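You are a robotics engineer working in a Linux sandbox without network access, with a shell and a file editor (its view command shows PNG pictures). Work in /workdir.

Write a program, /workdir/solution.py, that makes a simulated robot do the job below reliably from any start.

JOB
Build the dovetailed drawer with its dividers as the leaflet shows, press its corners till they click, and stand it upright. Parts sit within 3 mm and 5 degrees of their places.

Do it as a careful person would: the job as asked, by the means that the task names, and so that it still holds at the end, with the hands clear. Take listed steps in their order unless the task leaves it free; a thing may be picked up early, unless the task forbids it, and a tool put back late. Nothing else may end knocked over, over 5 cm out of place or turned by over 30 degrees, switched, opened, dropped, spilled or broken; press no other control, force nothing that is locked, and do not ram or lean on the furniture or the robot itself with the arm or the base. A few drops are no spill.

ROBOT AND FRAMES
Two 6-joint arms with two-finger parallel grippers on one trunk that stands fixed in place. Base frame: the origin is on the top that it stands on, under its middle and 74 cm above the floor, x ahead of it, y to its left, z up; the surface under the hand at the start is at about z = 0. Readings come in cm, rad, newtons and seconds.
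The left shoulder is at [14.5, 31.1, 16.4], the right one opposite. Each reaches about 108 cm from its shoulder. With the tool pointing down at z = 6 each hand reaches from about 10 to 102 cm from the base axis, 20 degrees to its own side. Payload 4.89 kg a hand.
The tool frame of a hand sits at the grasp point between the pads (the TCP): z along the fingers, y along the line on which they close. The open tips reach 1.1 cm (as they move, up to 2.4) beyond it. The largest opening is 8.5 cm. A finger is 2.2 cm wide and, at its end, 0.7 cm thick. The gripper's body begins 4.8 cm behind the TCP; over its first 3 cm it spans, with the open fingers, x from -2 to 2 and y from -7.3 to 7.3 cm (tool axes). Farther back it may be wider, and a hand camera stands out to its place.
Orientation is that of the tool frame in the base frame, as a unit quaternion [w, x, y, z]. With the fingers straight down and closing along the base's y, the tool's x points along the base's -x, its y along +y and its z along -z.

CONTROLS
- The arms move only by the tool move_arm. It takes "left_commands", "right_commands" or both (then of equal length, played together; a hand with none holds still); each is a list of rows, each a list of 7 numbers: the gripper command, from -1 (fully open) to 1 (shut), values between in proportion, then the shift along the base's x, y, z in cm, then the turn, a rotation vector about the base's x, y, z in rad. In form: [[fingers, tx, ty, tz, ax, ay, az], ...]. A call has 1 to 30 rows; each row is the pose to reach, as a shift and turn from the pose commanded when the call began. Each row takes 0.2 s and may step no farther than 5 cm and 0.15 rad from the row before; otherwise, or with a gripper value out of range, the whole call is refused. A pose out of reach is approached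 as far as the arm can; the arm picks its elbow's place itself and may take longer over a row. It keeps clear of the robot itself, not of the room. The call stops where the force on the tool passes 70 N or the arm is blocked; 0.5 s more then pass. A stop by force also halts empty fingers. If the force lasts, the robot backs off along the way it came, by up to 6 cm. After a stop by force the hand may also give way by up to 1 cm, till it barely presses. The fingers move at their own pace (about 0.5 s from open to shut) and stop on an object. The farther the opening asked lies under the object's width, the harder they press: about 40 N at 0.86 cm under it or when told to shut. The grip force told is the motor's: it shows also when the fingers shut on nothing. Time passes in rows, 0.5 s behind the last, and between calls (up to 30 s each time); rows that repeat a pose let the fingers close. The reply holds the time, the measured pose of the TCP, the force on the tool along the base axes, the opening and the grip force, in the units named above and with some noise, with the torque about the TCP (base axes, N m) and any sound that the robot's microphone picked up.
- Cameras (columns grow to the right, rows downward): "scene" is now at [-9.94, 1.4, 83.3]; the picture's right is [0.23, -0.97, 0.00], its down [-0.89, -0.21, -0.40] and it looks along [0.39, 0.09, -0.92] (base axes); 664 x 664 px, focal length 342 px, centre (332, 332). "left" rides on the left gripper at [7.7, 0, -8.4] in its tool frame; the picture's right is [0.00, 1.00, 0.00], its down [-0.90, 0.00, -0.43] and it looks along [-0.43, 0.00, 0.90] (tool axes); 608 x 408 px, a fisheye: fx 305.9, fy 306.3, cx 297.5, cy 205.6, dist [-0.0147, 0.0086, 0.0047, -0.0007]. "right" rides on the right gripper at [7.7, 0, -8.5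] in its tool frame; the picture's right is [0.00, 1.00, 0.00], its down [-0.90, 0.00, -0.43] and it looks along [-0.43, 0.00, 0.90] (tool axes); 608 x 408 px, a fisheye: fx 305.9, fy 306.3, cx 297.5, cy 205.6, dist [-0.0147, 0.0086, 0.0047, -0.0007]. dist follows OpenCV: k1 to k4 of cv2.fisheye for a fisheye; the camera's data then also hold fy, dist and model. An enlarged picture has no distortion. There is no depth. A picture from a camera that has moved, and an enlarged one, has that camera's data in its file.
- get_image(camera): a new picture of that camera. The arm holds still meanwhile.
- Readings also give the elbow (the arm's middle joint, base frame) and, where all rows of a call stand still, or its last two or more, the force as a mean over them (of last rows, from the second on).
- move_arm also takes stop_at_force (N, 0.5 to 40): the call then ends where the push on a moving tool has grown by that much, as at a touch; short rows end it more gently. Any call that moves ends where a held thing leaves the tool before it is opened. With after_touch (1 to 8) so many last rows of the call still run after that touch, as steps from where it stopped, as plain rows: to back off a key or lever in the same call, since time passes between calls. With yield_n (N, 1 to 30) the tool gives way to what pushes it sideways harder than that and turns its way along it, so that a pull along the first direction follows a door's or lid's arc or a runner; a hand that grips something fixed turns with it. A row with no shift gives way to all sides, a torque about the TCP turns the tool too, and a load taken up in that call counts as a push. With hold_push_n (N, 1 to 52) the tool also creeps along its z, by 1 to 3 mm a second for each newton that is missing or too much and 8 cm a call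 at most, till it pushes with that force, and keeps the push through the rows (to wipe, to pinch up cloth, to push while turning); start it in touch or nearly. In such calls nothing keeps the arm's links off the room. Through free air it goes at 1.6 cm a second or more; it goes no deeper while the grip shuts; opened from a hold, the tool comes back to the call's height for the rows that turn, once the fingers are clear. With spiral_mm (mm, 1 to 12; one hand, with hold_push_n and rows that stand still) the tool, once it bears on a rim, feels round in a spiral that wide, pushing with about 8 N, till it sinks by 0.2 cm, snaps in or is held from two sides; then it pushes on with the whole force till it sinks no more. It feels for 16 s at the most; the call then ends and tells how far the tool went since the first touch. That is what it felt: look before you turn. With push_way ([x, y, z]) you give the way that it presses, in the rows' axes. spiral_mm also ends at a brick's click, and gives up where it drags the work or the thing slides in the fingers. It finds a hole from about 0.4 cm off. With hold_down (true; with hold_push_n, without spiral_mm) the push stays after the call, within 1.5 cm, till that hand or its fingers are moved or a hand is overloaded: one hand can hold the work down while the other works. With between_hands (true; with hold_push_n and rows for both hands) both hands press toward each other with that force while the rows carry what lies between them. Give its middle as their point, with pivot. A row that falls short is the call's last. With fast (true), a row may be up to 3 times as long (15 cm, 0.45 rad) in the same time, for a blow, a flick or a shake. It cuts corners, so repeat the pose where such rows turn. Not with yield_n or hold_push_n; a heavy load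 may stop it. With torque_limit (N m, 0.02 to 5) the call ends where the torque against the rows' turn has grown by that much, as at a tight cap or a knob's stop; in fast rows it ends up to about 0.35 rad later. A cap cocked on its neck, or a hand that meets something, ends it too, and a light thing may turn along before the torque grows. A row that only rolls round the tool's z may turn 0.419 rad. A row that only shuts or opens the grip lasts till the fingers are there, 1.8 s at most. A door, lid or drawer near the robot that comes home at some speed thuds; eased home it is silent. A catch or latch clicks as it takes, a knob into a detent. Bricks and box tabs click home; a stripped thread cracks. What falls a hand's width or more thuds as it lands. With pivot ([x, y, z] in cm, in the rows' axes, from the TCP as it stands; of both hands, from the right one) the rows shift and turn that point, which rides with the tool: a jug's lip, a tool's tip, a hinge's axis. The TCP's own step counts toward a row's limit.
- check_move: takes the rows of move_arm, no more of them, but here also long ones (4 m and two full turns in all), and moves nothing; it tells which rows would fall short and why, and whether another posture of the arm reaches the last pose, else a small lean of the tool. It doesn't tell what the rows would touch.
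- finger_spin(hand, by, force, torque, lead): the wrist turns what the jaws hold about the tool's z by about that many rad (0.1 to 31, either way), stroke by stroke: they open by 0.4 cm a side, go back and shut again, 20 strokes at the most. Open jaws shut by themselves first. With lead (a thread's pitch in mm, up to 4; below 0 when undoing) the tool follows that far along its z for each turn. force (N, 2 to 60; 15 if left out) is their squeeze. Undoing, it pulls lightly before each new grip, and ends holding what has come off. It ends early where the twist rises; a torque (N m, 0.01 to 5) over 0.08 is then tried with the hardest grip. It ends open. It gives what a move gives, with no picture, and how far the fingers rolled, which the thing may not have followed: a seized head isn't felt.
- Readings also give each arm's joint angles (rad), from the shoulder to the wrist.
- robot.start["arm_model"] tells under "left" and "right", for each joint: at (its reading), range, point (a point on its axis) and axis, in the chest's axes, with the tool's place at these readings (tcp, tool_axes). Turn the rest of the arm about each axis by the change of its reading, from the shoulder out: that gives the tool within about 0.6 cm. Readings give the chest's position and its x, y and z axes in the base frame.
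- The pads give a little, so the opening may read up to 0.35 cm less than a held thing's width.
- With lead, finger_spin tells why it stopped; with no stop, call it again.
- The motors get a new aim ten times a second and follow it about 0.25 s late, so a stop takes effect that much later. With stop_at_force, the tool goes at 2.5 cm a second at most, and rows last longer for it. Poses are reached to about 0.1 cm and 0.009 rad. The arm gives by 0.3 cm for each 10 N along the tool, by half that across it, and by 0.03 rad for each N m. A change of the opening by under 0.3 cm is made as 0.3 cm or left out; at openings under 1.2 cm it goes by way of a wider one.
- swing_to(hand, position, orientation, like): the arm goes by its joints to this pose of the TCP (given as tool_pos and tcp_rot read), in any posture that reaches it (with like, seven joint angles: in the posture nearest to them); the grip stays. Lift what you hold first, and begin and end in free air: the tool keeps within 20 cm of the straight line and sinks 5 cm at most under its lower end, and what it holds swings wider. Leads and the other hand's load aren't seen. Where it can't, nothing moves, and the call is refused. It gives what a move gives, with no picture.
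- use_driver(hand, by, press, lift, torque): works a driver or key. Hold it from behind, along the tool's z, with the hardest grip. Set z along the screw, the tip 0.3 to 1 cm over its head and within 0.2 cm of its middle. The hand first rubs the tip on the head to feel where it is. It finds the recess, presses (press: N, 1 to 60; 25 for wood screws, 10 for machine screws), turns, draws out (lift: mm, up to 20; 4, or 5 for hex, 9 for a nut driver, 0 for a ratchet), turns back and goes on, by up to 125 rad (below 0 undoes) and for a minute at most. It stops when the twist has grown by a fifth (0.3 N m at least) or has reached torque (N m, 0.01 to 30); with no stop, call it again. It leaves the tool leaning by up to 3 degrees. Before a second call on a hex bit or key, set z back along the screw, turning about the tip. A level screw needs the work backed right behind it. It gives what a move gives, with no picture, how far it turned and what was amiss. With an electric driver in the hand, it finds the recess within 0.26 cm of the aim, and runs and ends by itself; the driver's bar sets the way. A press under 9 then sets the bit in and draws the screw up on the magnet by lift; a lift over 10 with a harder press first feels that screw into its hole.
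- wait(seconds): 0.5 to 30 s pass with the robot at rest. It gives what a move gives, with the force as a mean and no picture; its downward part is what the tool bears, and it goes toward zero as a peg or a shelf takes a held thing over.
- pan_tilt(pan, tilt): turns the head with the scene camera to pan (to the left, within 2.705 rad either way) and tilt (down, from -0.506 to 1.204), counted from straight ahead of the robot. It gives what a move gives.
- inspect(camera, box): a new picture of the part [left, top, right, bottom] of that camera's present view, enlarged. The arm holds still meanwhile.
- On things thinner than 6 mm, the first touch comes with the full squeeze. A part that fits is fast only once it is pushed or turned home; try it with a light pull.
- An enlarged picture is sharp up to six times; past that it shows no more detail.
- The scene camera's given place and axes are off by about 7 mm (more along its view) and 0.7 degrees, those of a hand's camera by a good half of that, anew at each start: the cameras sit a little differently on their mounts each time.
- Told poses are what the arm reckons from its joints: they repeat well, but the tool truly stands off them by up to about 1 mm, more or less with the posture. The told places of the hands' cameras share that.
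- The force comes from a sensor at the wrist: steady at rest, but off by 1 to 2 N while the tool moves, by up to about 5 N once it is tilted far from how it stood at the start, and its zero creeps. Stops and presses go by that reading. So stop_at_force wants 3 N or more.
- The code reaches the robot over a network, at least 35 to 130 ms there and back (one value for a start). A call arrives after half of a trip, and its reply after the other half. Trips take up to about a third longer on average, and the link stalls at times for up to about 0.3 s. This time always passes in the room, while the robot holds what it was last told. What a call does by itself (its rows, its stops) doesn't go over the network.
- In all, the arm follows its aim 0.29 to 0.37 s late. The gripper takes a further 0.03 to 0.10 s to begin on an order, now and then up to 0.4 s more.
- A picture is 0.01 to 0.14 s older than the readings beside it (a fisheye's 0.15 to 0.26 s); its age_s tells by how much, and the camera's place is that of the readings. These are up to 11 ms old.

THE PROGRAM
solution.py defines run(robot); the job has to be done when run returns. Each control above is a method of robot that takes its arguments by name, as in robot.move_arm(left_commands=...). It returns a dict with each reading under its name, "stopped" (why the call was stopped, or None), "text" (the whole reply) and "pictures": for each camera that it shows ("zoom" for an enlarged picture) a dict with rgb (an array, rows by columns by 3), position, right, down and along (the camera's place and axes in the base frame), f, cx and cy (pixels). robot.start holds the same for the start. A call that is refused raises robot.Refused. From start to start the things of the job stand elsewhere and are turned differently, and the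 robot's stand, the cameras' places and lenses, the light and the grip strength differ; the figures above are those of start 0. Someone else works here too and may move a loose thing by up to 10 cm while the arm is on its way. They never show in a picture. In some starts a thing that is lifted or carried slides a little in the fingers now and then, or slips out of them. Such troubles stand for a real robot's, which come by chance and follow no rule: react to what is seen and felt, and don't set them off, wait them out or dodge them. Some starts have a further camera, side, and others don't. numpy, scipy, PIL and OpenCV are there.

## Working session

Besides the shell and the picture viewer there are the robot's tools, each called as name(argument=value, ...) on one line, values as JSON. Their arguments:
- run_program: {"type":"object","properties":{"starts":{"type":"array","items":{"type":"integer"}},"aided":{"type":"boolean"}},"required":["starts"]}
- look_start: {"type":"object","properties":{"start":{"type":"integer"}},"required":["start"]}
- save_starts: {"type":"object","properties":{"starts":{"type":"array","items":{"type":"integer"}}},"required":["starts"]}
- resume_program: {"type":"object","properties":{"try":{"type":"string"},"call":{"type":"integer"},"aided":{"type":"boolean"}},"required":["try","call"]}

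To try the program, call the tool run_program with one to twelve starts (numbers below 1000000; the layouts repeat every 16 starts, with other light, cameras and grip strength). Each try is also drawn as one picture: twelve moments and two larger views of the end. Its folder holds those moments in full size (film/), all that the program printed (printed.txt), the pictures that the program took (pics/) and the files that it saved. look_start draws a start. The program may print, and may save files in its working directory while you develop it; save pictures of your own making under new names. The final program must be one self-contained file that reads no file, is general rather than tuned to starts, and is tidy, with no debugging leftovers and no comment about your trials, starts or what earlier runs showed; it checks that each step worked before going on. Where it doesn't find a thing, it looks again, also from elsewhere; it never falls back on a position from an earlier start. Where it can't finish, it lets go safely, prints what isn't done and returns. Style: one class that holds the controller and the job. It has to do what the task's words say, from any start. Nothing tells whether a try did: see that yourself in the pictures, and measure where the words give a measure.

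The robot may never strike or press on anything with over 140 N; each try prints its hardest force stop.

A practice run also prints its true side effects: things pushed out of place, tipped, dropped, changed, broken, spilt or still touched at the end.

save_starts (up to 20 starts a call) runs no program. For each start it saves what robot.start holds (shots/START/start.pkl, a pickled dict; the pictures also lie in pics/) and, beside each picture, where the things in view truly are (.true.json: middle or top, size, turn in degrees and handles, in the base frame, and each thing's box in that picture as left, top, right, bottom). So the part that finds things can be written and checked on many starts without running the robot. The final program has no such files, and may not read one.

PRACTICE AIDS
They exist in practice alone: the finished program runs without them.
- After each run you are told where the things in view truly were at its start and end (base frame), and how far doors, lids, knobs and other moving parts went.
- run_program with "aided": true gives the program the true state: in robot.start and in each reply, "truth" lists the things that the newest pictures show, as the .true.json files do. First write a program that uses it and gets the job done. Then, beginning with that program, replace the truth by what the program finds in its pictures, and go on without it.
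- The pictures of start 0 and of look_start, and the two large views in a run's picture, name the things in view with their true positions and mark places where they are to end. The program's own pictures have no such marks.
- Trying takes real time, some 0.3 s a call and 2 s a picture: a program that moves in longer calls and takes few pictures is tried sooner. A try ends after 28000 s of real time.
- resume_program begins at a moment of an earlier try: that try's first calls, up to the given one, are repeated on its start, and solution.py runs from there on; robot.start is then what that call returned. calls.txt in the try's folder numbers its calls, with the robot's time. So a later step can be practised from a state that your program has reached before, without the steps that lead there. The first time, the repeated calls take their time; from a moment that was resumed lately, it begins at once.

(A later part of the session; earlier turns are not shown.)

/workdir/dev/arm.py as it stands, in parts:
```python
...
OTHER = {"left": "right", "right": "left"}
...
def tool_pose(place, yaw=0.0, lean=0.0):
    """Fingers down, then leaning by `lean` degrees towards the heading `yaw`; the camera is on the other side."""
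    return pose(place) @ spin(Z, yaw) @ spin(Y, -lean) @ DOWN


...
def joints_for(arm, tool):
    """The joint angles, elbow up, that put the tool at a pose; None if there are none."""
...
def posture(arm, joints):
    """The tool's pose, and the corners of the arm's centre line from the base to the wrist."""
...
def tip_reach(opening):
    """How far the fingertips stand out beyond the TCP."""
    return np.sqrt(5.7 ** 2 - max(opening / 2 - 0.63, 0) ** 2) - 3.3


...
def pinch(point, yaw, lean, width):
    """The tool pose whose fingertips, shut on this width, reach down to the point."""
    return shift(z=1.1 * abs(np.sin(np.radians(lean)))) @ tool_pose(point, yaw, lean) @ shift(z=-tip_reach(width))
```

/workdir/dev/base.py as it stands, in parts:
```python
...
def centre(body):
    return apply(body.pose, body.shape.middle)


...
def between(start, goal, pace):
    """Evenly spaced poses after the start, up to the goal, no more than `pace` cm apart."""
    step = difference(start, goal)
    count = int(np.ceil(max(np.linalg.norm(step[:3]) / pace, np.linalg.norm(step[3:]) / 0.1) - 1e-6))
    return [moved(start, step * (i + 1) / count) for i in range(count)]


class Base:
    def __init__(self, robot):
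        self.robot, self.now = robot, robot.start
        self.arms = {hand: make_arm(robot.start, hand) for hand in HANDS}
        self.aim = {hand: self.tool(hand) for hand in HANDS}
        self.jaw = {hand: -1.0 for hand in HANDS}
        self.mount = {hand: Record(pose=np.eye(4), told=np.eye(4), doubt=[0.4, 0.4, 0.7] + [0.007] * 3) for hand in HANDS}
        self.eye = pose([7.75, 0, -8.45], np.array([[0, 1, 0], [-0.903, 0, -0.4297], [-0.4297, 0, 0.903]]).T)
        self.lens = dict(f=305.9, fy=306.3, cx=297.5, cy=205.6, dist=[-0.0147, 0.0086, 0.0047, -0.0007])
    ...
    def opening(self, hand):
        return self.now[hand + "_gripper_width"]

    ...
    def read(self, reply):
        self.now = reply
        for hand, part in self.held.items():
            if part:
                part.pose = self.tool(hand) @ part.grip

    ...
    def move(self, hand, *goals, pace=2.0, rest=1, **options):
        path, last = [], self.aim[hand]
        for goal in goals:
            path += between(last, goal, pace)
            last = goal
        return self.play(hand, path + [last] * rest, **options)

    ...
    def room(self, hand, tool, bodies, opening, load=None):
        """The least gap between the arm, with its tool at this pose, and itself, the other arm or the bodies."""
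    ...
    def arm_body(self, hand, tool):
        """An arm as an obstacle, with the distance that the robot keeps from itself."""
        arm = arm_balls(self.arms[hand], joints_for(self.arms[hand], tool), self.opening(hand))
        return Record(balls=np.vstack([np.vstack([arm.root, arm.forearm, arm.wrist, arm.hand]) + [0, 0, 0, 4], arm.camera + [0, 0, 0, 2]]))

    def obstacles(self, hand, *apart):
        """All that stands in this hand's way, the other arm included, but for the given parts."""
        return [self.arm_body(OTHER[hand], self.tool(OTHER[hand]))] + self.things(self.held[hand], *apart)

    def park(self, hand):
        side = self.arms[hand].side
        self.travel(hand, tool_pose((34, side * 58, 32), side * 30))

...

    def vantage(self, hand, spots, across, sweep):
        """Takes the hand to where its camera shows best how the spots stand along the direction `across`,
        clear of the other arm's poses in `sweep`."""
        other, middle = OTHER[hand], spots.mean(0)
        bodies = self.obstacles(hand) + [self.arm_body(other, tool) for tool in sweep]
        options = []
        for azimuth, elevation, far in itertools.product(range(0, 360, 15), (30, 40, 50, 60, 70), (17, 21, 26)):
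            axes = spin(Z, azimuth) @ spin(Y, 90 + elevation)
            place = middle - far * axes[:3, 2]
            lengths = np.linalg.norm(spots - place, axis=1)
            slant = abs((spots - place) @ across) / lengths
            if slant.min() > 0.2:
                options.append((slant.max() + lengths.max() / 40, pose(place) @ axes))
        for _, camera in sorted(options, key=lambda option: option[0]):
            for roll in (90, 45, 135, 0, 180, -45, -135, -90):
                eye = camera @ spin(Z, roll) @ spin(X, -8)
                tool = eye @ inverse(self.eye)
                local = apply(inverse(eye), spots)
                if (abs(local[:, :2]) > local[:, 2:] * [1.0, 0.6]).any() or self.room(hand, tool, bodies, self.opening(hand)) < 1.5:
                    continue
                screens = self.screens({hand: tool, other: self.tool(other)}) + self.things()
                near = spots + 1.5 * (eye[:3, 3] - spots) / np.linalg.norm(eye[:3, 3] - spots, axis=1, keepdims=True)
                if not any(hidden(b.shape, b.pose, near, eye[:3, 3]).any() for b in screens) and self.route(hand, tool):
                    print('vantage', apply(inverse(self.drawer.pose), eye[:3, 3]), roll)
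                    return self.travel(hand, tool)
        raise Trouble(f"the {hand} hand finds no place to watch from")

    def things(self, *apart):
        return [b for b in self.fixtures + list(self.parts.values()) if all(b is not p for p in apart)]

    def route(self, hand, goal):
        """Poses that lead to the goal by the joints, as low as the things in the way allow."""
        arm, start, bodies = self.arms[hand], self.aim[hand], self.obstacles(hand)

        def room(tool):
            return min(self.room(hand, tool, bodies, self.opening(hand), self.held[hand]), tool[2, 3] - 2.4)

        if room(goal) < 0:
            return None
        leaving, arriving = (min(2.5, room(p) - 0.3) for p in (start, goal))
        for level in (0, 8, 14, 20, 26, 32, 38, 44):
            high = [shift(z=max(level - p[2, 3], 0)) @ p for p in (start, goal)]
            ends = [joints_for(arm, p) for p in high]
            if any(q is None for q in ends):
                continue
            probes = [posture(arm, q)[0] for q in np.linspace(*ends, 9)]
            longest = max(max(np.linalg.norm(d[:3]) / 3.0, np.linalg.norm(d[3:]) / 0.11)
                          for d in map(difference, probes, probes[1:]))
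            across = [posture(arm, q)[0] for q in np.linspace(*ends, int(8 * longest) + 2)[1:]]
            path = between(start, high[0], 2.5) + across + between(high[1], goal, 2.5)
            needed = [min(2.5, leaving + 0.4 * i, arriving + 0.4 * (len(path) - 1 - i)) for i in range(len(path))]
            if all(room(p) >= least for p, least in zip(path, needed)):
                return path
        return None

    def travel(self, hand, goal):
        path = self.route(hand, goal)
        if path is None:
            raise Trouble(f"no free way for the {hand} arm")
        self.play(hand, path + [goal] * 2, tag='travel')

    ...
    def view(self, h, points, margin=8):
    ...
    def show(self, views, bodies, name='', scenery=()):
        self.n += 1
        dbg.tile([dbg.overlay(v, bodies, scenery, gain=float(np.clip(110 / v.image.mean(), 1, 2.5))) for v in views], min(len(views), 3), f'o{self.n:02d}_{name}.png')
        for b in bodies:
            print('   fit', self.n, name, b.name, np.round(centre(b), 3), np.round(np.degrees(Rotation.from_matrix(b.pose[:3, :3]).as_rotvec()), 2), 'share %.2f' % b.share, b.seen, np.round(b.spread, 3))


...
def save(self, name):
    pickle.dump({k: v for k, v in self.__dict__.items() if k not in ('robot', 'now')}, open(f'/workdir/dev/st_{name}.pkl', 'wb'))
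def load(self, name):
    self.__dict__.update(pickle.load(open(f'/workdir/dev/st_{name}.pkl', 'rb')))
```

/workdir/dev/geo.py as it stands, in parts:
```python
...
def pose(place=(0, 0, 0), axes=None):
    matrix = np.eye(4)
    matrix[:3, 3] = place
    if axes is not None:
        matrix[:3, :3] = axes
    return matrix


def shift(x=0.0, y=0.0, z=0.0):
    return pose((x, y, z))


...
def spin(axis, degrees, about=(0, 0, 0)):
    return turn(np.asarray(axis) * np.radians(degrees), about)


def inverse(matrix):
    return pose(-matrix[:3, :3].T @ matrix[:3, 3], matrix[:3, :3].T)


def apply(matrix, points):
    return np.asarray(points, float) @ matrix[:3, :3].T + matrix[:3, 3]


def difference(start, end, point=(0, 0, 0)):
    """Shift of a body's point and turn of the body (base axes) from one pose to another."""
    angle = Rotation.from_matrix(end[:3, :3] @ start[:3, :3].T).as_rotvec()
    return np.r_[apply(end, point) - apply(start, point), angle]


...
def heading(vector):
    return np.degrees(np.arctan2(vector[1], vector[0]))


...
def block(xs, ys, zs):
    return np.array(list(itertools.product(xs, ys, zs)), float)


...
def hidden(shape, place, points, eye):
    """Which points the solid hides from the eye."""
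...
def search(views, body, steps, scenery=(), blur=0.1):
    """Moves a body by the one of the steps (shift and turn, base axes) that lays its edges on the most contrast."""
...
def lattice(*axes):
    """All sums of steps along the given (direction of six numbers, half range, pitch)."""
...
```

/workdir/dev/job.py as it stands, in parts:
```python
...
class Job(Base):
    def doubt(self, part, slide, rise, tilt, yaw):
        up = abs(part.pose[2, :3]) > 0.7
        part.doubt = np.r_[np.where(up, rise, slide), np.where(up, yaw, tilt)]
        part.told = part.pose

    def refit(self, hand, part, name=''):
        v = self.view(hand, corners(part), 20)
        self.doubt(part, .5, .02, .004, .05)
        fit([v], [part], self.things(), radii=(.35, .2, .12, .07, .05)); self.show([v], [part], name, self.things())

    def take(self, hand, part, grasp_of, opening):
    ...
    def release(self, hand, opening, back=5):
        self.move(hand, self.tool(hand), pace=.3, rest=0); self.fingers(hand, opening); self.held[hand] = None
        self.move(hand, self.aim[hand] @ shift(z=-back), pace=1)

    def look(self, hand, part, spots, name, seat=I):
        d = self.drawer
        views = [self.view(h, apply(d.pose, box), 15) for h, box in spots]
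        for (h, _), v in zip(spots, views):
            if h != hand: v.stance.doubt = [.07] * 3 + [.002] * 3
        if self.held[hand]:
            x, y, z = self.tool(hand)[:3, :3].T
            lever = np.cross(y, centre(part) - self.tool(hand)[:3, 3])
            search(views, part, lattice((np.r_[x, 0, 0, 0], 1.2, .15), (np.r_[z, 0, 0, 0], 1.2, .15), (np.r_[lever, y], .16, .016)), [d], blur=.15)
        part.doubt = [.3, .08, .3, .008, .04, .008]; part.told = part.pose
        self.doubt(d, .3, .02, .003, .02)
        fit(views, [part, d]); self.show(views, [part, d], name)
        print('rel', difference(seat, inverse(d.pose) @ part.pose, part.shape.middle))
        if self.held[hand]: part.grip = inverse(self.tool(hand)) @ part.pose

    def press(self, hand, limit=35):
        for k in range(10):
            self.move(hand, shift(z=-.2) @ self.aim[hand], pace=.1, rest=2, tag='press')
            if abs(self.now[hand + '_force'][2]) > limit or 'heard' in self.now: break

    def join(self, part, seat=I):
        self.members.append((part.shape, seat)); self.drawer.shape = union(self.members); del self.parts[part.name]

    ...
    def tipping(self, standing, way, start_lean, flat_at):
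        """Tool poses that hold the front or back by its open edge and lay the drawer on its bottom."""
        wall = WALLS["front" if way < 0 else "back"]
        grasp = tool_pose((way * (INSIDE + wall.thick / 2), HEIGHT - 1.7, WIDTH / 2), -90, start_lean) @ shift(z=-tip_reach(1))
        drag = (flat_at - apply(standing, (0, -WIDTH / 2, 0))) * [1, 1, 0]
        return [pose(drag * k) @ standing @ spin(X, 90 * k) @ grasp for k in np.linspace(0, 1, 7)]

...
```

View /workdir/runs/026_start0/o30_hover.png

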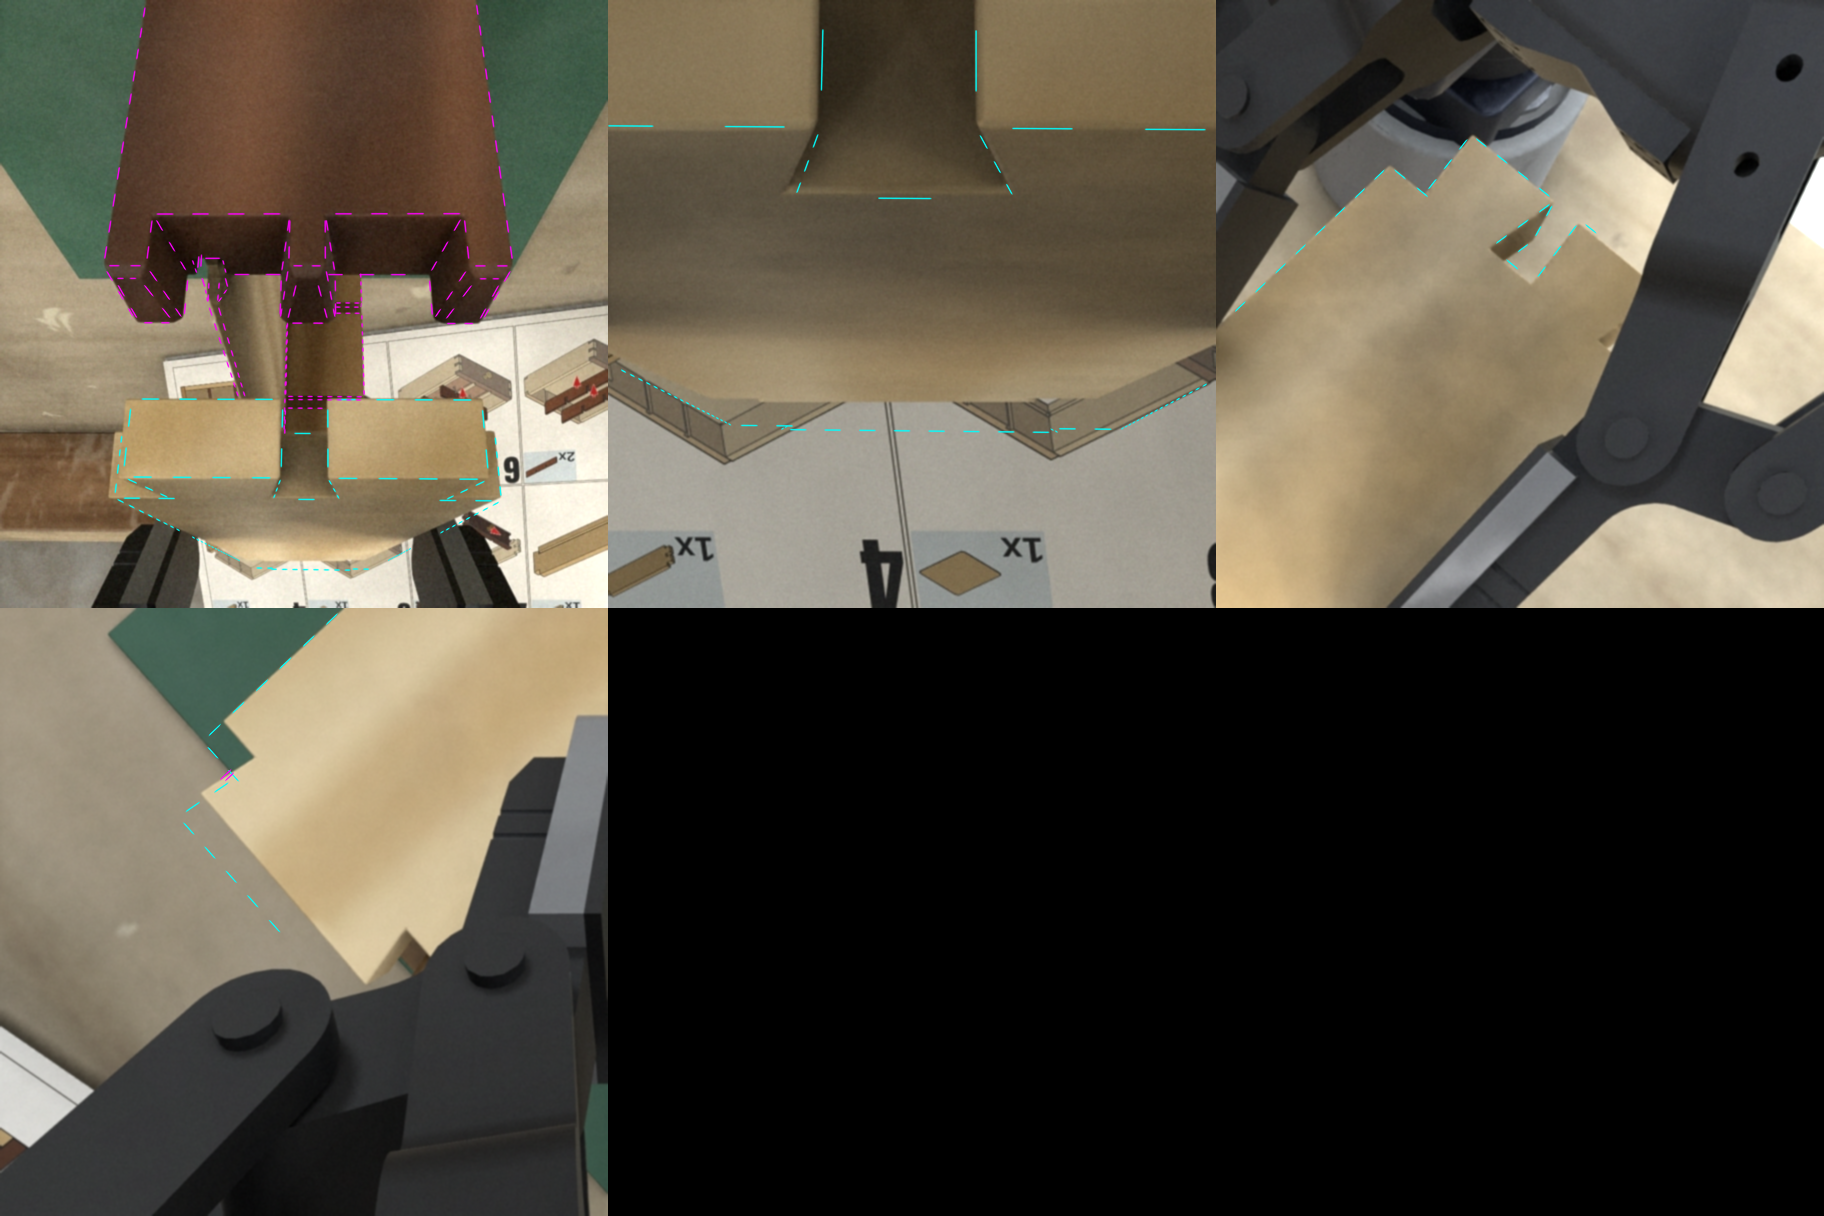

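```bash
cd /workdir/dev && python3 - <<'EOF'
s=open('base.py').read()
a=s.index("    def vantage("); b=s.index("    def things(")
s=s[:a]+'''    def vantage(self, hand, spots, ideals, sweep):
        """Takes the hand to where its camera sees the spots from near one of the ideal directions,
        clear of the other arm's poses in `sweep`."""
        other, middle = OTHER[hand], spots.mean(0)
        if self.jaw[hand] > -1:
            self.fingers(hand, 8.5)
        bodies = self.obstacles(hand) + [self.arm_body(other, tool) for tool in sweep]
        screens = self.screens({other: self.tool(other)}) + self.things(self.held[other], self.drawer)
        options = []
        for azimuth, elevation, far in itertools.product(range(0, 360, 15), (10, 20, 32, 45, 58, 70), (19, 23, 28, 34)):
            axes = spin(Z, azimuth) @ spin(Y, 90 + elevation)
            angle = np.arccos(np.clip(max(ideals @ -axes[:3, 2]), -1, 1))
            if angle < 0.7:
                options.append((angle + far / 50, pose(middle - far * axes[:3, 2]) @ axes))
        for cost, camera in sorted(options, key=lambda option: option[0]):
            if any(hidden(b.shape, b.pose, spots, camera[:3, 3]).any() for b in screens):
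                continue
            for roll in (180, 0, 135, -135, 90, -90, 45, -45):
                eye = camera @ spin(Z, roll + 90) @ spin(X, -8)
                tool, local = eye @ inverse(self.eye), apply(inverse(eye), spots)
                fingers = self.screens({hand: tool})[0]
                if ((abs(local[:, :2]) < local[:, 2:] * [1.0, 0.55]).all() and self.room(hand, tool, bodies, 8.5) > 1.5
                        and not hidden(fingers.shape, tool, spots, eye[:3, 3]).any() and self.route(hand, tool)):
                    print('vantage', apply(inverse(self.drawer.pose), eye[:3, 3]), roll, round(cost, 2))
                    self.travel(hand, tool)
                    return True
        print('no vantage')
        return False

'''+s[b:]
open('base.py','w').write(s)
s=open('job.py').read()
a=s.index("    def look("); b=s.index("    def press(")
s=s[:a]+'''    def look(self, hand, part, spots, name, seat=I, watched=True):
        d, views = self.drawer, []
        for h in (hand, OTHER[hand])[:1 + watched]:
            mine = [self.view(h, spot + block(*[(-3, 3)] * 3), 5) for spot in spots]
            for v in mine:
                v.stance = mine[0].stance
                v.stance.doubt = [.02] * 3 + [.0005] * 3 if h == hand else [.12] * 3 + [.003] * 3
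            views += mine
        self.doubt(d, .3, .02, .003, .02)
        fit(views, [d], self.things(), radii=(.35, .2, .12))
        x, y, z = self.tool(hand)[:3, :3].T
        lever = np.cross(y, centre(part) - self.tool(hand)[:3, 3])
        slides = np.array([np.r_[x, 0, 0, 0], np.r_[z, 0, 0, 0], np.r_[lever, y]])
        results, start, drawer = [], part.pose, d.pose
        for wide in (0, 1):
            part.pose, d.pose = start, drawer
            if wide and self.held[hand]:
                search(views, part, lattice(*zip(slides, (1.2, 1.2, .16), (.2, .2, .02))), [d], blur=.25)
                search(views, part, lattice(*zip(slides, (.3, .3, .03), (.06, .06, .006))), [d], blur=.08)
            axes = abs(part.pose[:3, :3].T @ y)
            part.told, part.doubt = part.pose, np.r_[.3 - .22 * axes, .008 + .03 * axes]
            fit(views, [part, d], self.things())
            results.append((part.share, part.pose, d.pose))
        print('shares', [round(r[0], 2) for r in results])
        _, part.pose, d.pose = max(results, key=lambda r: r[0])
        part.told = part.pose
        fit(views, [part, d], self.things(), radii=(.07, .05))
        self.show(views, [part, d], name, self.things())
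        print('rel', difference(seat, inverse(d.pose) @ part.pose, part.shape.middle))
        if self.held[hand]: part.grip = inverse(self.tool(hand)) @ part.pose

    def align(self, hand, part, keys, height, seat=I, watched=True):
        d = self.drawer
        for k in range(5):
            self.look(hand, part, apply(d.pose @ seat, keys) + height * Z / 2, 'hover', seat, watched)
            error = apply(part.pose, keys) - apply(shift(z=height) @ d.pose @ seat, keys)
            print('error', error.ravel())
            step = shift(z=height) @ d.pose @ seat @ inverse(part.pose)
            self.move(hand, step @ self.aim[hand], pace=.3, rest=4)
            if k and abs(error[:, :2]).max() < .07 and abs(error[:, 2]).max() < .15: return

'''+s[b:]
open('job.py','w').write(s)
EOF
cd .. && cat > solution.py <<'EOF'
import sys
sys.path.insert(0,'/workdir/dev')
from job import *
def run(robot):
    s=Job(robot); load(s,'e'); d=s.drawer; p=s.parts['right side']; h='left'
    s.park('right')
    def grasp(p,off,lean,flip): return pinch([*(centre(p)+off*p.pose[:3,0])[:2],.12],heading(p.pose[:3,0])+flip,lean,5.6)
    s.take(h,p,lambda p:grasp(p,-3,45,0),7)
    s.travel(h,shift(z=4)@d.pose@inverse(p.grip))
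    s.move(h,shift(z=2.5)@d.pose@inverse(p.grip),pace=1,rest=3)
    keys=np.array([(-10,2.8,18.4),(10,2.8,18.4)])
    w=s.vantage('right',apply(d.pose,keys)+Z,np.array([[0,.94,.34],[0,-.94,.34]])@d.pose[:3,:3].T,[d.pose@inverse(p.grip)])
    s.align(h,p,keys,1.4,watched=w)
    s.move(h,shift(z=-1.6)@s.aim[h],pace=.1,stop_at_force=5,tag='down')
    print('height',difference(d.pose,p.pose,p.shape.middle))
    s.press(h,15)
    print('height',difference(d.pose,p.pose,p.shape.middle))
    s.look(h,p,apply(d.pose,keys),'pressed')
    s.release(h,7.5)
    save(s,'g')
EOF
```

```text
(no output)
```

resume_program(try="024_start0", call=164)

```text
start 0: the program ran to its end; ended at 360 s after 38 calls; force stops 0; side effects: none; picture: runs/027_start0/film.png
truly, at the start (base frame, cm): left drawer side middle [31.9, 9.3, 0.7], turned 156.0 degrees; drawer bottom middle [45.2, -27.3, 9.9], turned 101.0 degrees; long divider middle [21.2, -14.1, 2.9], turned 13.0 degrees; short divider middle [22.8, -21.5, 2.9], turned 13.0 degrees; long divider middle [22.0, -17.8, 2.9], turned 13.0 degrees; short divider middle [23.7, -25.2, 2.9], turned 13.0 degrees; drawer front middle [30.4, 31.5, 1.5], turned -86.0 degrees; drawer back middle [29.2, 40.9, 0.5], turned -84.0 degrees; right drawer side middle [25.7, 57.0, 0.5], turned 140.0 degrees; drawer leaflet middle [62.9, 20.1, 13.3], turned -76.0 degrees; bottom holder middle [45.0, -27.3, 1.7], turned 11.0 degrees; carpenter pencil middle [70.0, 52.0, 0.4], turned 75.0 degrees; board holder middle [22.4, -19.6, 1.4], turned -77.0 degrees
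truly, at the end (base frame, cm): left drawer side middle [30.4, 11.6, 0.7], turned 0.0 degrees; drawer bottom middle [30.6, 10.0, 9.7], turned 0.0 degrees; long divider middle [21.2, -14.1, 2.9], turned 13.0 degrees; short divider middle [22.8, -21.5, 2.9], turned 13.0 degrees; long divider middle [22.0, -17.8, 2.9], turned 13.0 degrees; short divider middle [23.7, -25.2, 2.9], turned 13.0 degrees; drawer front middle [19.8, 11.6, 9.7], turned 0.0 degrees; drawer back middle [40.4, 11.5, 9.7], turned 0.0 degrees; right drawer side middle [30.4, 11.6, 18.7], turned 0.0 degrees; board holder middle [22.4, -19.6, 1.4], turned -77.0 degrees; bottom holder middle [45.4, -27.2, 1.7], turned 11.0 degrees; drawer leaflet middle [62.9, 20.1, 13.3], turned -76.0 degrees
329.4 l  p[26.05, 11.61, 22.84] e[-0.06, 0.09, -0.05] F[-3.0, -0.4, -0.1] T[0.11, -0.52, 0.01] w5.59  
 330.6 r fingers p[34.04, -57.97, 31.99] e[0.04, 0.03, -0.01] F[0.5, 0.5, 0.3] T[-0.04, 0.07, 0.01] w8.51  
vantage [  0.104 -23.517  28.962] 0 0.59
 336.3 r travel p[30.62, -3.3, 30.29] e[-0.01, 0.05, 0.0] F[-1.0, 1.5, 0.4] T[-0.16, -0.12, -0.09] w8.51  
 337.2 r travel p[30.65, -3.31, 30.29] e[0.02, 0.04, 0.0] F[-1.2, 1.5, 0.2] T[-0.15, -0.13, -0.09] w8.51  
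shares [0.28, 0.83]
   fit 30 hover right side [30.239 11.495 20.693] [-0.97  5.8  -0.71] share 0.83 231 [0.021 0.022 0.015 0.001 0.001 0.001]
   fit 30 hover left side [30.379 11.533  9.748] [-0.02  0.02 -0.28] share 0.59 432 [0.022 0.022 0.015 0.001 0.001 0.001]
rel [-0.144 -0.042  1.995 -0.017  0.101 -0.007]
error [-0.093  0.041  1.58  -0.196 -0.126 -0.43 ]
 342.3 l  p[25.97, 11.57, 21.85] e[-0.08, 0.07, -0.02] F[-2.8, -1.1, -0.3] T[0.19, -0.31, 0.09] w5.59  
shares [0.88, 0.88]
   fit 31 hover right side [30.357 11.553 20.118] [-0.09  0.18 -0.23] share 0.88 231 [0.021 0.022 0.015 0.001 0.001 0.001]
   fit 31 hover left side [30.394 11.561  9.75 ] [-0.02  0.04 -0.29] share 0.57 308 [0.022 0.023 0.015 0.001 0.001 0.001]
rel [-0.044 -0.011  1.418 -0.001  0.003  0.001]
error [-0.043 -0.02   0.043 -0.043  0.    -0.007]
 346.9 l  p[26.05, 11.58, 21.81] e[-0.04, 0.07, -0.03] F[-3.2, -0.6, -0.5] T[0.16, -0.38, 0.03] w5.59  
 350.7 l down p[26.03, 11.6, 20.54] e[-0.06, 0.09, 0.3] F[-2.5, -0.3, 1.3] T[0.13, -0.37, 0.0] w5.59 stopped in row 16 (left hand): the force 
height [ 0.017  0.02   0.108 -0.001  0.003  0.001]
 352.2 l press p[26.02, 11.6, 20.51] e[-0.01, 0.0, 0.17] F[-2.8, -0.7, 5.5] T[0.18, -0.43, 0.05] w5.59  
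 353.8 l press p[26.03, 11.58, 20.42] e[0.0, -0.02, 0.28] F[-1.9, -0.7, 9.4] T[0.19, -0.48, 0.0] w5.59  {'heard': 'snap'}
height [ 0.025  0.006  0.008 -0.002 -0.002  0.003]
shares [0.86, 0.86]
   fit 32 pressed right side [30.426 11.552 18.724] [-0.08  0.07 -0.25] share 0.86 210 [0.022 0.023 0.015 0.001 0.001 0.001]
   fit 32 pressed left side [30.398 11.526  9.753] [-0.06  0.06 -0.49] share 0.66 196 [0.022 0.025 0.015 0.001 0.001 0.002]
rel [ 0.018  0.016  0.022 -0.     0.     0.004]
 356.9 l  p[26.01, 11.58, 20.43] e[-0.02, 0.0, 0.01] F[-2.5, -0.6, 0.5] T[0.11, -0.45, -0.03] w5.59  
 357.9 l fingers p[26.01, 11.58, 20.42] e[-0.02, 0.0, 0.0] F[-3.1, -0.3, -0.4] T[0.13, -0.45, 0.0] w7.52  
 359.8 l  p[22.17, 11.57, 23.58] e[0.06, -0.01, 0.05] F[-2.8, -0.6, -0.9] T[0.19, -0.46, 0.0] w7.52
```

```bash
cd /workdir && tail -1 runs/027_start0/calls.txt; cat > solution.py <<'EOF'
import sys
sys.path.insert(0,'/workdir/dev')
from job import *
def run(robot):
    s=Job(robot); load(s,'g'); d=s.drawer; p=s.parts['right side']; h='left'; s.join(p)
    s.park('right')
    s.fingers(h,0)
    for x in (8.2,-8.2):
        opts=[d.pose@pinch((x,2.8,WIDTH),yaw,0,0) for yaw in (0,180,90,-90)]
        r=[s.room(h,t,s.obstacles(h,d),0) for t in opts]; print(r)
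        t=opts[int(np.argmax(np.minimum(r,3)))]
        s.travel(h,shift(z=4)@t)
        s.move(h,shift(z=.6)@t,pace=1)
        s.move(h,shift(z=-.6)@t,pace=.15,stop_at_force=5)
        print('tip',apply(inverse(d.pose)@s.tool(h),(0,0,tip_reach(0))))
        for k in range(8):
            s.move(h,shift(z=-.3)@s.aim[h],pace=.15,rest=2,tag='press')
            if s.now[h+'_force'][2]>45: break
        s.move(h,shift(z=4)@t,pace=.5)
    s.park(h)
    s.mat=np.array([30.5,11.7])
    save(s,'h')
    h='right'
    tips={(w,a):[round(s.room(h,t,s.obstacles(h,d),3),1) for t in s.tipping(d.pose,w,a,np.r_[s.mat,0])] for w in (1,-1) for a in (30,45,60)}
    print(tips)
EOF
```

```text
202 359.8 s move_arm
```

resume_program(try="027_start0", call=202)

```text
start 0: the program ran to its end; ended at 411 s after 25 calls; force stops 0; side effects: none; picture: runs/028_start0/film.png
truly, at the start (base frame, cm): left drawer side middle [31.9, 9.3, 0.7], turned 156.0 degrees; drawer bottom middle [45.2, -27.3, 9.9], turned 101.0 degrees; long divider middle [21.2, -14.1, 2.9], turned 13.0 degrees; short divider middle [22.8, -21.5, 2.9], turned 13.0 degrees; long divider middle [22.0, -17.8, 2.9], turned 13.0 degrees; short divider middle [23.7, -25.2, 2.9], turned 13.0 degrees; drawer front middle [30.4, 31.5, 1.5], turned -86.0 degrees; drawer back middle [29.2, 40.9, 0.5], turned -84.0 degrees; right drawer side middle [25.7, 57.0, 0.5], turned 140.0 degrees; drawer leaflet middle [62.9, 20.1, 13.3], turned -76.0 degrees; bottom holder middle [45.0, -27.3, 1.7], turned 11.0 degrees; carpenter pencil middle [70.0, 52.0, 0.4], turned 75.0 degrees; board holder middle [22.4, -19.6, 1.4], turned -77.0 degrees
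truly, at the end (base frame, cm): left drawer side middle [30.6, 11.5, 0.7], turned 0.0 degrees; drawer bottom middle [30.8, 9.9, 9.7], turned 0.0 degrees; long divider middle [21.2, -14.1, 2.9], turned 13.0 degrees; short divider middle [22.8, -21.5, 2.9], turned 13.0 degrees; long divider middle [22.0, -17.8, 2.9], turned 13.0 degrees; short divider middle [23.7, -25.2, 2.9], turned 13.0 degrees; drawer front middle [20.0, 11.6, 9.7], turned 0.0 degrees; drawer back middle [40.6, 11.5, 9.7], turned 0.0 degrees; right drawer side middle [30.6, 11.5, 18.7], turned 0.0 degrees
 F[-5.0, 0.9, 34.8] T[-0.04, 0.25, 0.01] w0.0  
 383.7 l press p[38.93, 11.37, 21.57] e[0.1, -0.03, 1.64] F[-3.5, 1.7, 41.6] T[0.02, 0.27, 0.0] w0.0  
 385.1 l press p[38.95, 11.34, 21.57] e[0.12, -0.06, 1.94] F[-4.6, 2.2, 48.8] T[0.09, 0.32, -0.01] w0.0  
 388.4 l  p[38.8, 11.48, 25.47] e[-0.01, 0.01, -0.12] F[-0.5, 0.9, -0.5] T[-0.12, -0.07, -0.02] w0.0  
[np.float64(12.079142095230612), np.float64(11.89147518374326), np.float64(15.2397166048871), np.float64(7.767143406198218)]
 390.8 l travel p[22.41, 11.64, 25.5] e[-0.0, 0.03, -0.11] F[0.0, 0.8, -1.0] T[-0.1, -0.01, -0.02] w0.0  
 392.5 l  p[22.45, 11.62, 22.16] e[0.04, 0.01, -0.05] F[-0.3, 1.6, 0.1] T[-0.22, -0.05, 0.0] w0.0  
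 394.4 l  p[22.4, 11.63, 21.62] e[-0.01, 0.02, 0.61] F[-0.2, 0.6, 0.3] T[-0.05, 0.0, 0.0] w0.0 stopped in row 7 (left hand): the force  
tip [-8.204  2.82  18.909]
 395.8 l press p[22.41, 11.61, 21.6] e[0.01, -0.02, 0.28] F[-1.1, 1.3, 7.6] T[-0.01, 0.08, -0.01] w0.0  
 397.3 l press p[22.42, 11.59, 21.6] e[0.02, -0.04, 0.58] F[-2.6, 2.3, 15.6] T[0.03, 0.14, 0.0] w0.0  
 398.8 l press p[22.43, 11.59, 21.6] e[0.03, -0.04, 0.88] F[-3.0, 2.2, 23.8] T[0.06, 0.21, 0.01] w0.0  
 400.3 l press p[22.44, 11.58, 21.59] e[0.04, -0.05, 1.17] F[-4.8, 3.2, 31.0] T[0.05, 0.21, 0.01] w0.0  
 401.8 l press p[22.45, 11.58, 21.59] e[0.05, -0.05, 1.47] F[-5.8, 3.2, 38.9] T[0.11, 0.29, 0.02] w0.0  
 403.2 l press p[22.48, 11.55, 21.6] e[0.08, -0.08, 1.78] F[-7.2, 3.9, 46.6] T[0.16, 0.31, 0.01] w0.0  
 406.5 l  p[22.43, 11.65, 25.62] e[0.02, 0.04, 0.01] F[-0.2, -0.1, -0.9] T[0.02, -0.02, -0.02] w0.0  
 411.4 l travel p[34.01, 58.01, 32.0] e[0.01, 0.01, 0.0] F[-0.3, 1.2, -0.4] T[-0.16, -0.04, -0.01] w0.0  
{(1, 30): [np.float64(10.2), np.float64(11.4), np.float64(13.4), np.float64(14.7), np.float64(14.3), np.float64(10.7), np.float64(1.2)], (1, 45): [np.float64(8.8), np.float64(10.3), np.float64(11.6), np.float64(13.5), np.float64(14.3), np.float64(13.7), np.float64(8.3)], (1, 60): [np.float64(7.2), np.float64(9.1), np.float64(10.5), np.float64(11.8), np.float64(13.4), np.float64(13.7), np.float64(12.7)], (-1, 30): [np.float64(-5.6), np.float64(-2.7), np.float64(1.0), np.float64(4.2), np.float64(7.7), np.float64(7.5), np.float64(-0.6)], (-1, 45): [np.float64(-7.4), np.float64(-5.3), np.float64(-2.4), np.float64(1.6), np.float64(4.6), np.float64(8.0), np.float64(6.7)], (-1, 60): [np.float64(-10.3), np.float64(-7.3), np.float64(-5.2), np.float64(-2.1), np.float64(2.1), np.float64(5.0), np.float64(7.6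)]}
```

```bash
cd /workdir && head -16 runs/028_start0/printed.txt | cut -c1-200; tail -1 runs/028_start0/calls.txt
```

```text
 365.0 r travel p[34.05, -58.03, 31.98] e[0.05, -0.03, -0.02] F[0.2, 0.4, 0.2] T[-0.06, 0.01, 0.01] w8.51  
 365.9 r travel p[34.06, -58.02, 31.98] e[0.06, -0.02, -0.02] F[0.1, 0.5, 0.1] T[-0.06, 0.0, 0.01] w8.51  
 367.4 l fingers p[22.13, 11.55, 23.72] e[0.02, -0.03, 0.19] F[-2.6, -0.6, -0.6] T[0.16, -0.44, 0.02] w0.0  
[np.float64(11.261869757449428), np.float64(12.684331839321487), np.float64(15.17686428852307), np.float64(7.918102824136262)]
 370.9 l travel p[38.85, 11.43, 25.74] e[0.04, -0.04, 0.15] F[-0.7, 0.7, -0.1] T[-0.1, -0.1, 0.0] w0.0  
 372.6 l  p[38.84, 11.41, 22.29] e[0.03, -0.06, 0.1] F[0.0, 0.3, -0.4] T[-0.03, 0.02, -0.01] w0.0  
 374.8 l  p[38.83, 11.4, 21.73] e[0.02, -0.07, 0.74] F[-1.0, 0.8, 2.2] T[-0.08, -0.04, 0.0] w0.0 stopped in row 8 (left hand): the force  
tip [ 8.227  2.731 19.037]
 376.2 l press p[38.89, 11.38, 21.63] e[0.06, -0.02, 0.2] F[-0.6, 1.0, 7.2] T[-0.05, 0.12, 0.0] w0.0  
 377.7 l press p[38.91, 11.38, 21.61] e[0.08, -0.02, 0.48] F[-2.5, 1.0, 15.4] T[-0.03, 0.16, 0.01] w0.0  
 379.2 l press p[38.9, 11.36, 21.58] e[0.07, -0.04, 0.75] F[-4.5, 1.5, 22.8] T[0.0, 0.14, 0.02] w0.0  {'heard': 'snap'}
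 380.7 l press p[38.92, 11.38, 21.58] e[0.09, -0.02, 1.05] F[-4.1, 0.7, 27.5] T[-0.03, 0.18, 0.02] w0.0  
 382.2 l press p[38.94, 11.38, 21.58] e[0.11, -0.02, 1.35] F[-5.0, 0.9, 34.8] T[-0.04, 0.25, 0.01] w0.0  
 383.7 l press p[38.93, 11.37, 21.57] e[0.1, -0.03, 1.64] F[-3.5, 1.7, 41.6] T[0.02, 0.27, 0.0] w0.0  
 385.1 l press p[38.95, 11.34, 21.57] e[0.12, -0.06, 1.94] F[-4.6, 2.2, 48.8] T[0.09, 0.32, -0.01] w0.0  
 388.4 l  p[38.8, 11.48, 25.47] e[-0.01, 0.01, -0.12] F[-0.5, 0.9, -0.5] T[-0.12, -0.07, -0.02] w0.0  
227 411.4 s move_arm
```

```bash
cd /workdir && cat > solution.py <<'EOF'
import sys
sys.path.insert(0,'/workdir/dev')
from job import *
def run(robot):
    s=Job(robot); load(s,'h'); d=s.drawer; h='right'
    s.fingers(h,3.5)
    path=lambda: s.tipping(d.pose,1,45,np.r_[s.mat,0])
    s.travel(h,path()[0]@shift(z=-7))
    s.refit(h,d,'standing')
    t=path()
    s.move(h,t[0]@shift(z=-4),pace=1); s.move(h,t[0],pace=.5,stop_at_force=6)
    s.fingers(h,0)
    grip=inverse(s.tool(h))@d.pose
    for k in range(1,7):
        s.move(h,t[k],pace=.8,tag='tip')
    d.pose=s.tool(h)@grip
    s.release(h,3.5,6)
    flat=d.pose
    s.fingers(h,8.5)
    s.travel(h,tool_pose(centre(d)+(4,0,22),0))
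    s.refit(h,d,'flat')
    print(difference(flat,d.pose,d.shape.middle))
    save(s,'i')
EOF
```

```text
(no output)
```

resume_program(try="028_start0", call=227)

```text
start 0: the program crashed; ended at 413 s after 1 calls; force stops 0; side effects: none; picture: runs/029_start0/film.png
truly, at the start (base frame, cm): left drawer side middle [31.9, 9.3, 0.7], turned 156.0 degrees; drawer bottom middle [45.2, -27.3, 9.9], turned 101.0 degrees; long divider middle [21.2, -14.1, 2.9], turned 13.0 degrees; short divider middle [22.8, -21.5, 2.9], turned 13.0 degrees; long divider middle [22.0, -17.8, 2.9], turned 13.0 degrees; short divider middle [23.7, -25.2, 2.9], turned 13.0 degrees; drawer front middle [30.4, 31.5, 1.5], turned -86.0 degrees; drawer back middle [29.2, 40.9, 0.5], turned -84.0 degrees; right drawer side middle [25.7, 57.0, 0.5], turned 140.0 degrees; drawer leaflet middle [62.9, 20.1, 13.3], turned -76.0 degrees; bottom holder middle [45.0, -27.3, 1.7], turned 11.0 degrees; carpenter pencil middle [70.0, 52.0, 0.4], turned 75.0 degrees; board holder middle [22.4, -19.6, 1.4], turned -77.0 degrees
truly, at the end (base frame, cm): left drawer side middle [30.6, 11.5, 0.7], turned 0.0 degrees; drawer bottom middle [30.8, 9.9, 9.7], turned 0.0 degrees; long divider middle [21.2, -14.1, 2.9], turned 13.0 degrees; short divider middle [22.8, -21.5, 2.9], turned 13.0 degrees; long divider middle [22.0, -17.8, 2.9], turned 13.0 degrees; short divider middle [23.7, -25.2, 2.9], turned 13.0 degrees; drawer front middle [20.0, 11.6, 9.7], turned 0.0 degrees; drawer back middle [40.6, 11.5, 9.7], turned 0.0 degrees; right drawer side middle [30.6, 11.5, 18.7], turned 0.0 degrees
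 412.7 r fingers p[34.06, -57.99, 31.97] e[0.06, 0.01, -0.03] F[0.0, 0.4, 0.2] T[-0.05, -0.02, 0.01] w3.53  
Traceback (most recent call last):
  File "solution.py", line 8, in run
    s.travel(h,path()[0]@shift(z=-7))
    ~~~~~~~~^^^^^^^^^^^^^^^^^^^^^^^^^
  File "/workdir/dev/base.py", line 189, in travel
    raise Trouble(f"no free way for the {hand} arm")
base.Trouble: no free way for the right arm
```

```bash
cd /workdir/dev && cat > t14.py <<'EOF'
from job import *
class R: start=pickle.load(open('/workdir/shots/0/start.pkl','rb'))
s=Job(R); load(s,'h'); d=s.drawer; h='right'
s.tool=lambda h:s.aim[h]; s.opening=lambda h:3.5
t=s.tipping(d.pose,1,45,np.r_[s.mat,0]); goal=t[0]@shift(z=-7); arm=s.arms[h]
print(goal[:3,3],joints_for(arm,goal),joints_for(arm,s.aim[h]))
bodies=s.obstacles(h)
for level in (0,14,20,26,32,38,44):
    high=[shift(z=max(level-p[2,3],0))@p for p in (s.aim[h],goal)]
    ends=[joints_for(arm,p) for p in high]
    ps=[posture(arm,q)[0] for q in np.linspace(*ends,12)]
    print(level,np.round([s.room(h,p,bodies,3.5) for p in ps],1),np.round([s.room(h,p,[],3.5) for p in ps],1))
EOF
python3 t14.py
```

```text
[40.471 19.194 16.38 ] [0.997 1.107 0.349 0.753 1.959 2.72 ] [-0.948 -0.485  2.     1.515  1.571 -0.425]
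0 [ 8.6  9.   9.6 10.3 11.1 11.8 12.4  4.3  2.5  3.1  3.8  3. ] [ 8.6  9.   9.6 10.3 11.1 11.8 12.4 12.8 12.9 12.9 12.5 12. ]
14 [ 8.6  9.   9.6 10.3 11.1 11.8 12.4  4.3  2.5  3.1  3.8  3. ] [ 8.6  9.   9.6 10.3 11.1 11.8 12.4 12.8 12.9 12.9 12.5 12. ]
20 [ 8.6  9.   9.6 10.3 11.1 11.8 12.4  5.3  3.7  3.6  4.9  3. ] [ 8.6  9.   9.6 10.3 11.1 11.8 12.4 12.8 12.9 12.9 12.5 12. ]Traceback (most recent call last):
  File "/workdir/dev/t14.py", line 11, in <module>
    ps=[posture(arm,q)[0] for q in np.linspace(*ends,12)]
                                   ~~~~~~~~~~~^^^^^^^^^^
    delta = np.subtract(stop, start, dtype=type(dt))
TypeError: unsupported operand type(s) for -: 'NoneType' and 'float'
```

```bash
cd /workdir/dev && python3 - <<'EOF'
s=open('base.py').read()
a=s.index("    def route("); b=s.index("    def travel(")
s=s[:a]+'''    def route(self, hand, goal, tries=120):
        """Poses that lead to the goal by the joints, with ever wider detours till one is free."""
        arm, start, bodies = self.arms[hand], self.aim[hand], self.obstacles(hand)

        def room(tool):
            return min(self.room(hand, tool, bodies, self.opening(hand), self.held[hand]), tool[2, 3] - 2.4)

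        def free(tool):
            return room(tool) >= min(2.5, *(spare + 0.15 * np.linalg.norm(tool[:3, 3] - end[:3, 3]) for end, spare in ends))

        ends = [(end, room(end) - 0.3) for end in (start, goal)]
        if ends[1][1] < -0.3:
            return None
        dice = np.random.default_rng(0)
        for attempt in range(tries):
            spread = min(attempt / 30, 1)
            high = [shift(z=35 * spread * dice.random()) @ end for end in (start, goal)]
            joints = [joints_for(arm, tool) for tool in high]
            if joints[0] is None or joints[1] is None:
                continue
            via = np.mean(joints, 0) + dice.normal(0, 0.3 * spread * (attempt % 2), 6)
            via[[2, 4]] = np.clip(via[[2, 4]], [0.2, 0.6], [2.8, 2.5])
            path = (between(start, high[0], 2.5) + swing(arm, joints[0], via) + swing(arm, via, joints[1])
                    + between(high[1], goal, 2.5))
            if all(free(tool) for offset in (2, 0, 1, 3) for tool in path[offset::4]):
                return path
        return None

'''+s[b:]
s=s.replace('''class Base:''','''def swing(arm, start, goal):
    """Tool poses after the start, up to the goal, as the joints turn evenly."""
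    probes = [posture(arm, joints)[0] for joints in np.linspace(start, goal, 5)]
    longest = max(max(np.linalg.norm(step[:3]) / 3.0, np.linalg.norm(step[3:]) / 0.11)
                  for step in map(difference, probes, probes[1:]))
    return [posture(arm, joints)[0] for joints in np.linspace(start, goal, int(4 * longest) + 2)[1:]]


class Base:''')
open('base.py','w').write(s)
EOF
cat > t14.py <<'EOF'
from job import *
import time
class R: start=pickle.load(open('/workdir/shots/0/start.pkl','rb'))
s=Job(R); load(s,'h'); d=s.drawer; h='right'
s.tool=lambda h:s.aim[h]; s.opening=lambda h:3.5
t=s.tipping(d.pose,1,45,np.r_[s.mat,0]); goal=t[0]@shift(z=-7); arm=s.arms[h]
t0=time.time(); p=s.route(h,goal); print(len(p),time.time()-t0)
b=s.obstacles(h); t0=time.time()
for i in range(100): s.room(h,goal,b,3)
print((time.time()-t0)*10,'ms')
EOF
python3 t14.py
```

```text
50 0.3776741027832031
1.2652015686035156 ms
```

resume_program(try="028_start0", call=227)

```text
start 0: the program crashed; ended at 439 s after 13 calls; force stops 1, the hardest at 82 N; side effects: trinket back is still touched; trinket side1 is still touched; picture: runs/030_start0/film.png
truly, at the start (base frame, cm): left drawer side middle [31.9, 9.3, 0.7], turned 156.0 degrees; drawer bottom middle [45.2, -27.3, 9.9], turned 101.0 degrees; long divider middle [21.2, -14.1, 2.9], turned 13.0 degrees; short divider middle [22.8, -21.5, 2.9], turned 13.0 degrees; long divider middle [22.0, -17.8, 2.9], turned 13.0 degrees; short divider middle [23.7, -25.2, 2.9], turned 13.0 degrees; drawer front middle [30.4, 31.5, 1.5], turned -86.0 degrees; drawer back middle [29.2, 40.9, 0.5], turned -84.0 degrees; right drawer side middle [25.7, 57.0, 0.5], turned 140.0 degrees; drawer leaflet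 middle [62.9, 20.1, 13.3], turned -76.0 degrees; bottom holder middle [45.0, -27.3, 1.7], turned 11.0 degrees; carpenter pencil middle [70.0, 52.0, 0.4], turned 75.0 degrees; board holder middle [22.4, -19.6, 1.4], turned -77.0 degrees
truly, at the end (base frame, cm): left drawer side middle [30.5, 13.3, 2.4], turned 1.0 degrees; drawer bottom middle [30.9, 6.1, 8.0], turned 1.0 degrees; long divider middle [21.2, -14.1, 2.9], turned 13.0 degrees; short divider middle [22.8, -21.5, 2.9], turned 13.0 degrees; long divider middle [22.0, -17.8, 2.9], turned 13.0 degrees; short divider middle [23.7, -25.2, 2.9], turned 13.0 degrees; drawer front middle [20.1, 7.0, 9.1], turned 1.0 degrees; drawer back middle [40.7, 7.5, 9.1], turned 1.0 degrees; right drawer side middle [30.8, 1.2, 15.8], turned 1.0 degrees; drawer leaflet middle [62.9, 20.1, 13.3], turned -76.0 degrees; board holder middle [22.4, -19.6, 1.4], turned -77.0 degrees; bottom holder middle [45.4, -27.2, 1.7], turned 11.0 degrees
 412.7 r fingers p[34.05, -57.99, 31.97] e[0.05, 0.01, -0.03] F[-0.1, 0.3, 0.3] T[-0.05, -0.04, 0.01] w3.53  
 418.7 r travel p[46.33, -15.94, 58.73] e[0.03, -0.03, -0.02] F[0.0, -0.6, 1.1] T[0.09, 0.02, 0.01] w3.53  
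 424.2 r travel p[40.63, 18.97, 21.69] e[0.02, -0.01, -0.04] F[1.6, -2.2, 0.7] T[0.27, 0.17, -0.2] w3.53  
 425.6 r travel p[40.52, 19.19, 16.42] e[0.05, -0.0, 0.04] F[1.7, -2.2, 0.8] T[0.28, 0.19, -0.21] w3.53  
   fit 33 standing left side [30.605 11.548  9.772] [ 0.25 -0.03  0.38] share 0.68 510 [0.012 0.013 0.011 0.001 0.001 0.001]
 427.9 r  p[40.62, 17.22, 14.32] e[0.05, 0.0, -0.01] F[1.3, -2.0, 0.7] T[0.24, 0.14, -0.21] w3.53  
 430.4 r  p[40.68, 14.4, 11.5] e[0.09, -0.0, 0.01] F[1.4, -1.8, 0.8] T[0.23, 0.16, -0.2] w3.53  
 431.5 r fingers p[40.65, 14.43, 11.51] e[0.06, 0.03, 0.02] F[0.6, -0.8, 1.3] T[0.23, 0.2, -0.31] w0.99  
 432.9 r tip p[40.58, 13.38, 12.5] e[0.04, -0.0, -0.04] F[0.5, -2.4, -1.7] T[0.02, 0.05, 0.13] w0.99  
 434.4 r tip p[40.53, 12.14, 12.86] e[0.03, -0.05, 0.1] F[0.6, -2.8, 2.3] T[-0.33, 0.05, 0.29] w0.99  
 435.9 r tip p[40.58, 11.07, 12.83] e[0.13, 0.01, 0.69] F[-1.5, -2.7, 14.0] T[-0.48, 0.09, 0.25] w0.99  
 437.4 r tip p[40.6, 10.01, 12.04] e[0.19, -0.18, 1.33] F[-0.7, -9.4, 29.0] T[-1.05, -0.01, 0.1] w0.99  
 438.8 r tip p[40.65, 8.97, 11.34] e[0.29, -0.83, 2.77] F[0.3, -1.6, 3.0] T[-0.32, -0.13, 0.15] w0.99 stopped in row 4 (right hand): the force 
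Traceback (most recent call last):
  File "solution.py", line 15, in run
    s.move(h,t[k],pace=.8,tag='tip')
    ~~~~~~^^^^^^^^^^^^^^^^^^^^^^^^^^
  File "/workdir/dev/base.py", line 89, in move
    return self.play(hand, path + [last] * rest, **options)
           ~~~~~~~~~^^^^^^^^^^^^^^^^^^^^^^^^^^^^^^^^^^^^^^^
  File "/workdir/dev/base.py", line 80, in play
    raise Trouble(f"the {hand} arm did not get through: {self.now['stopped'] or 'out of reach'}")
base.Trouble: the right arm did not get through: stopped in row 4 (right hand): the force on the tool passed its limit at 82 N (the readings are from after the stop); the commanded pose is now the measured one
```

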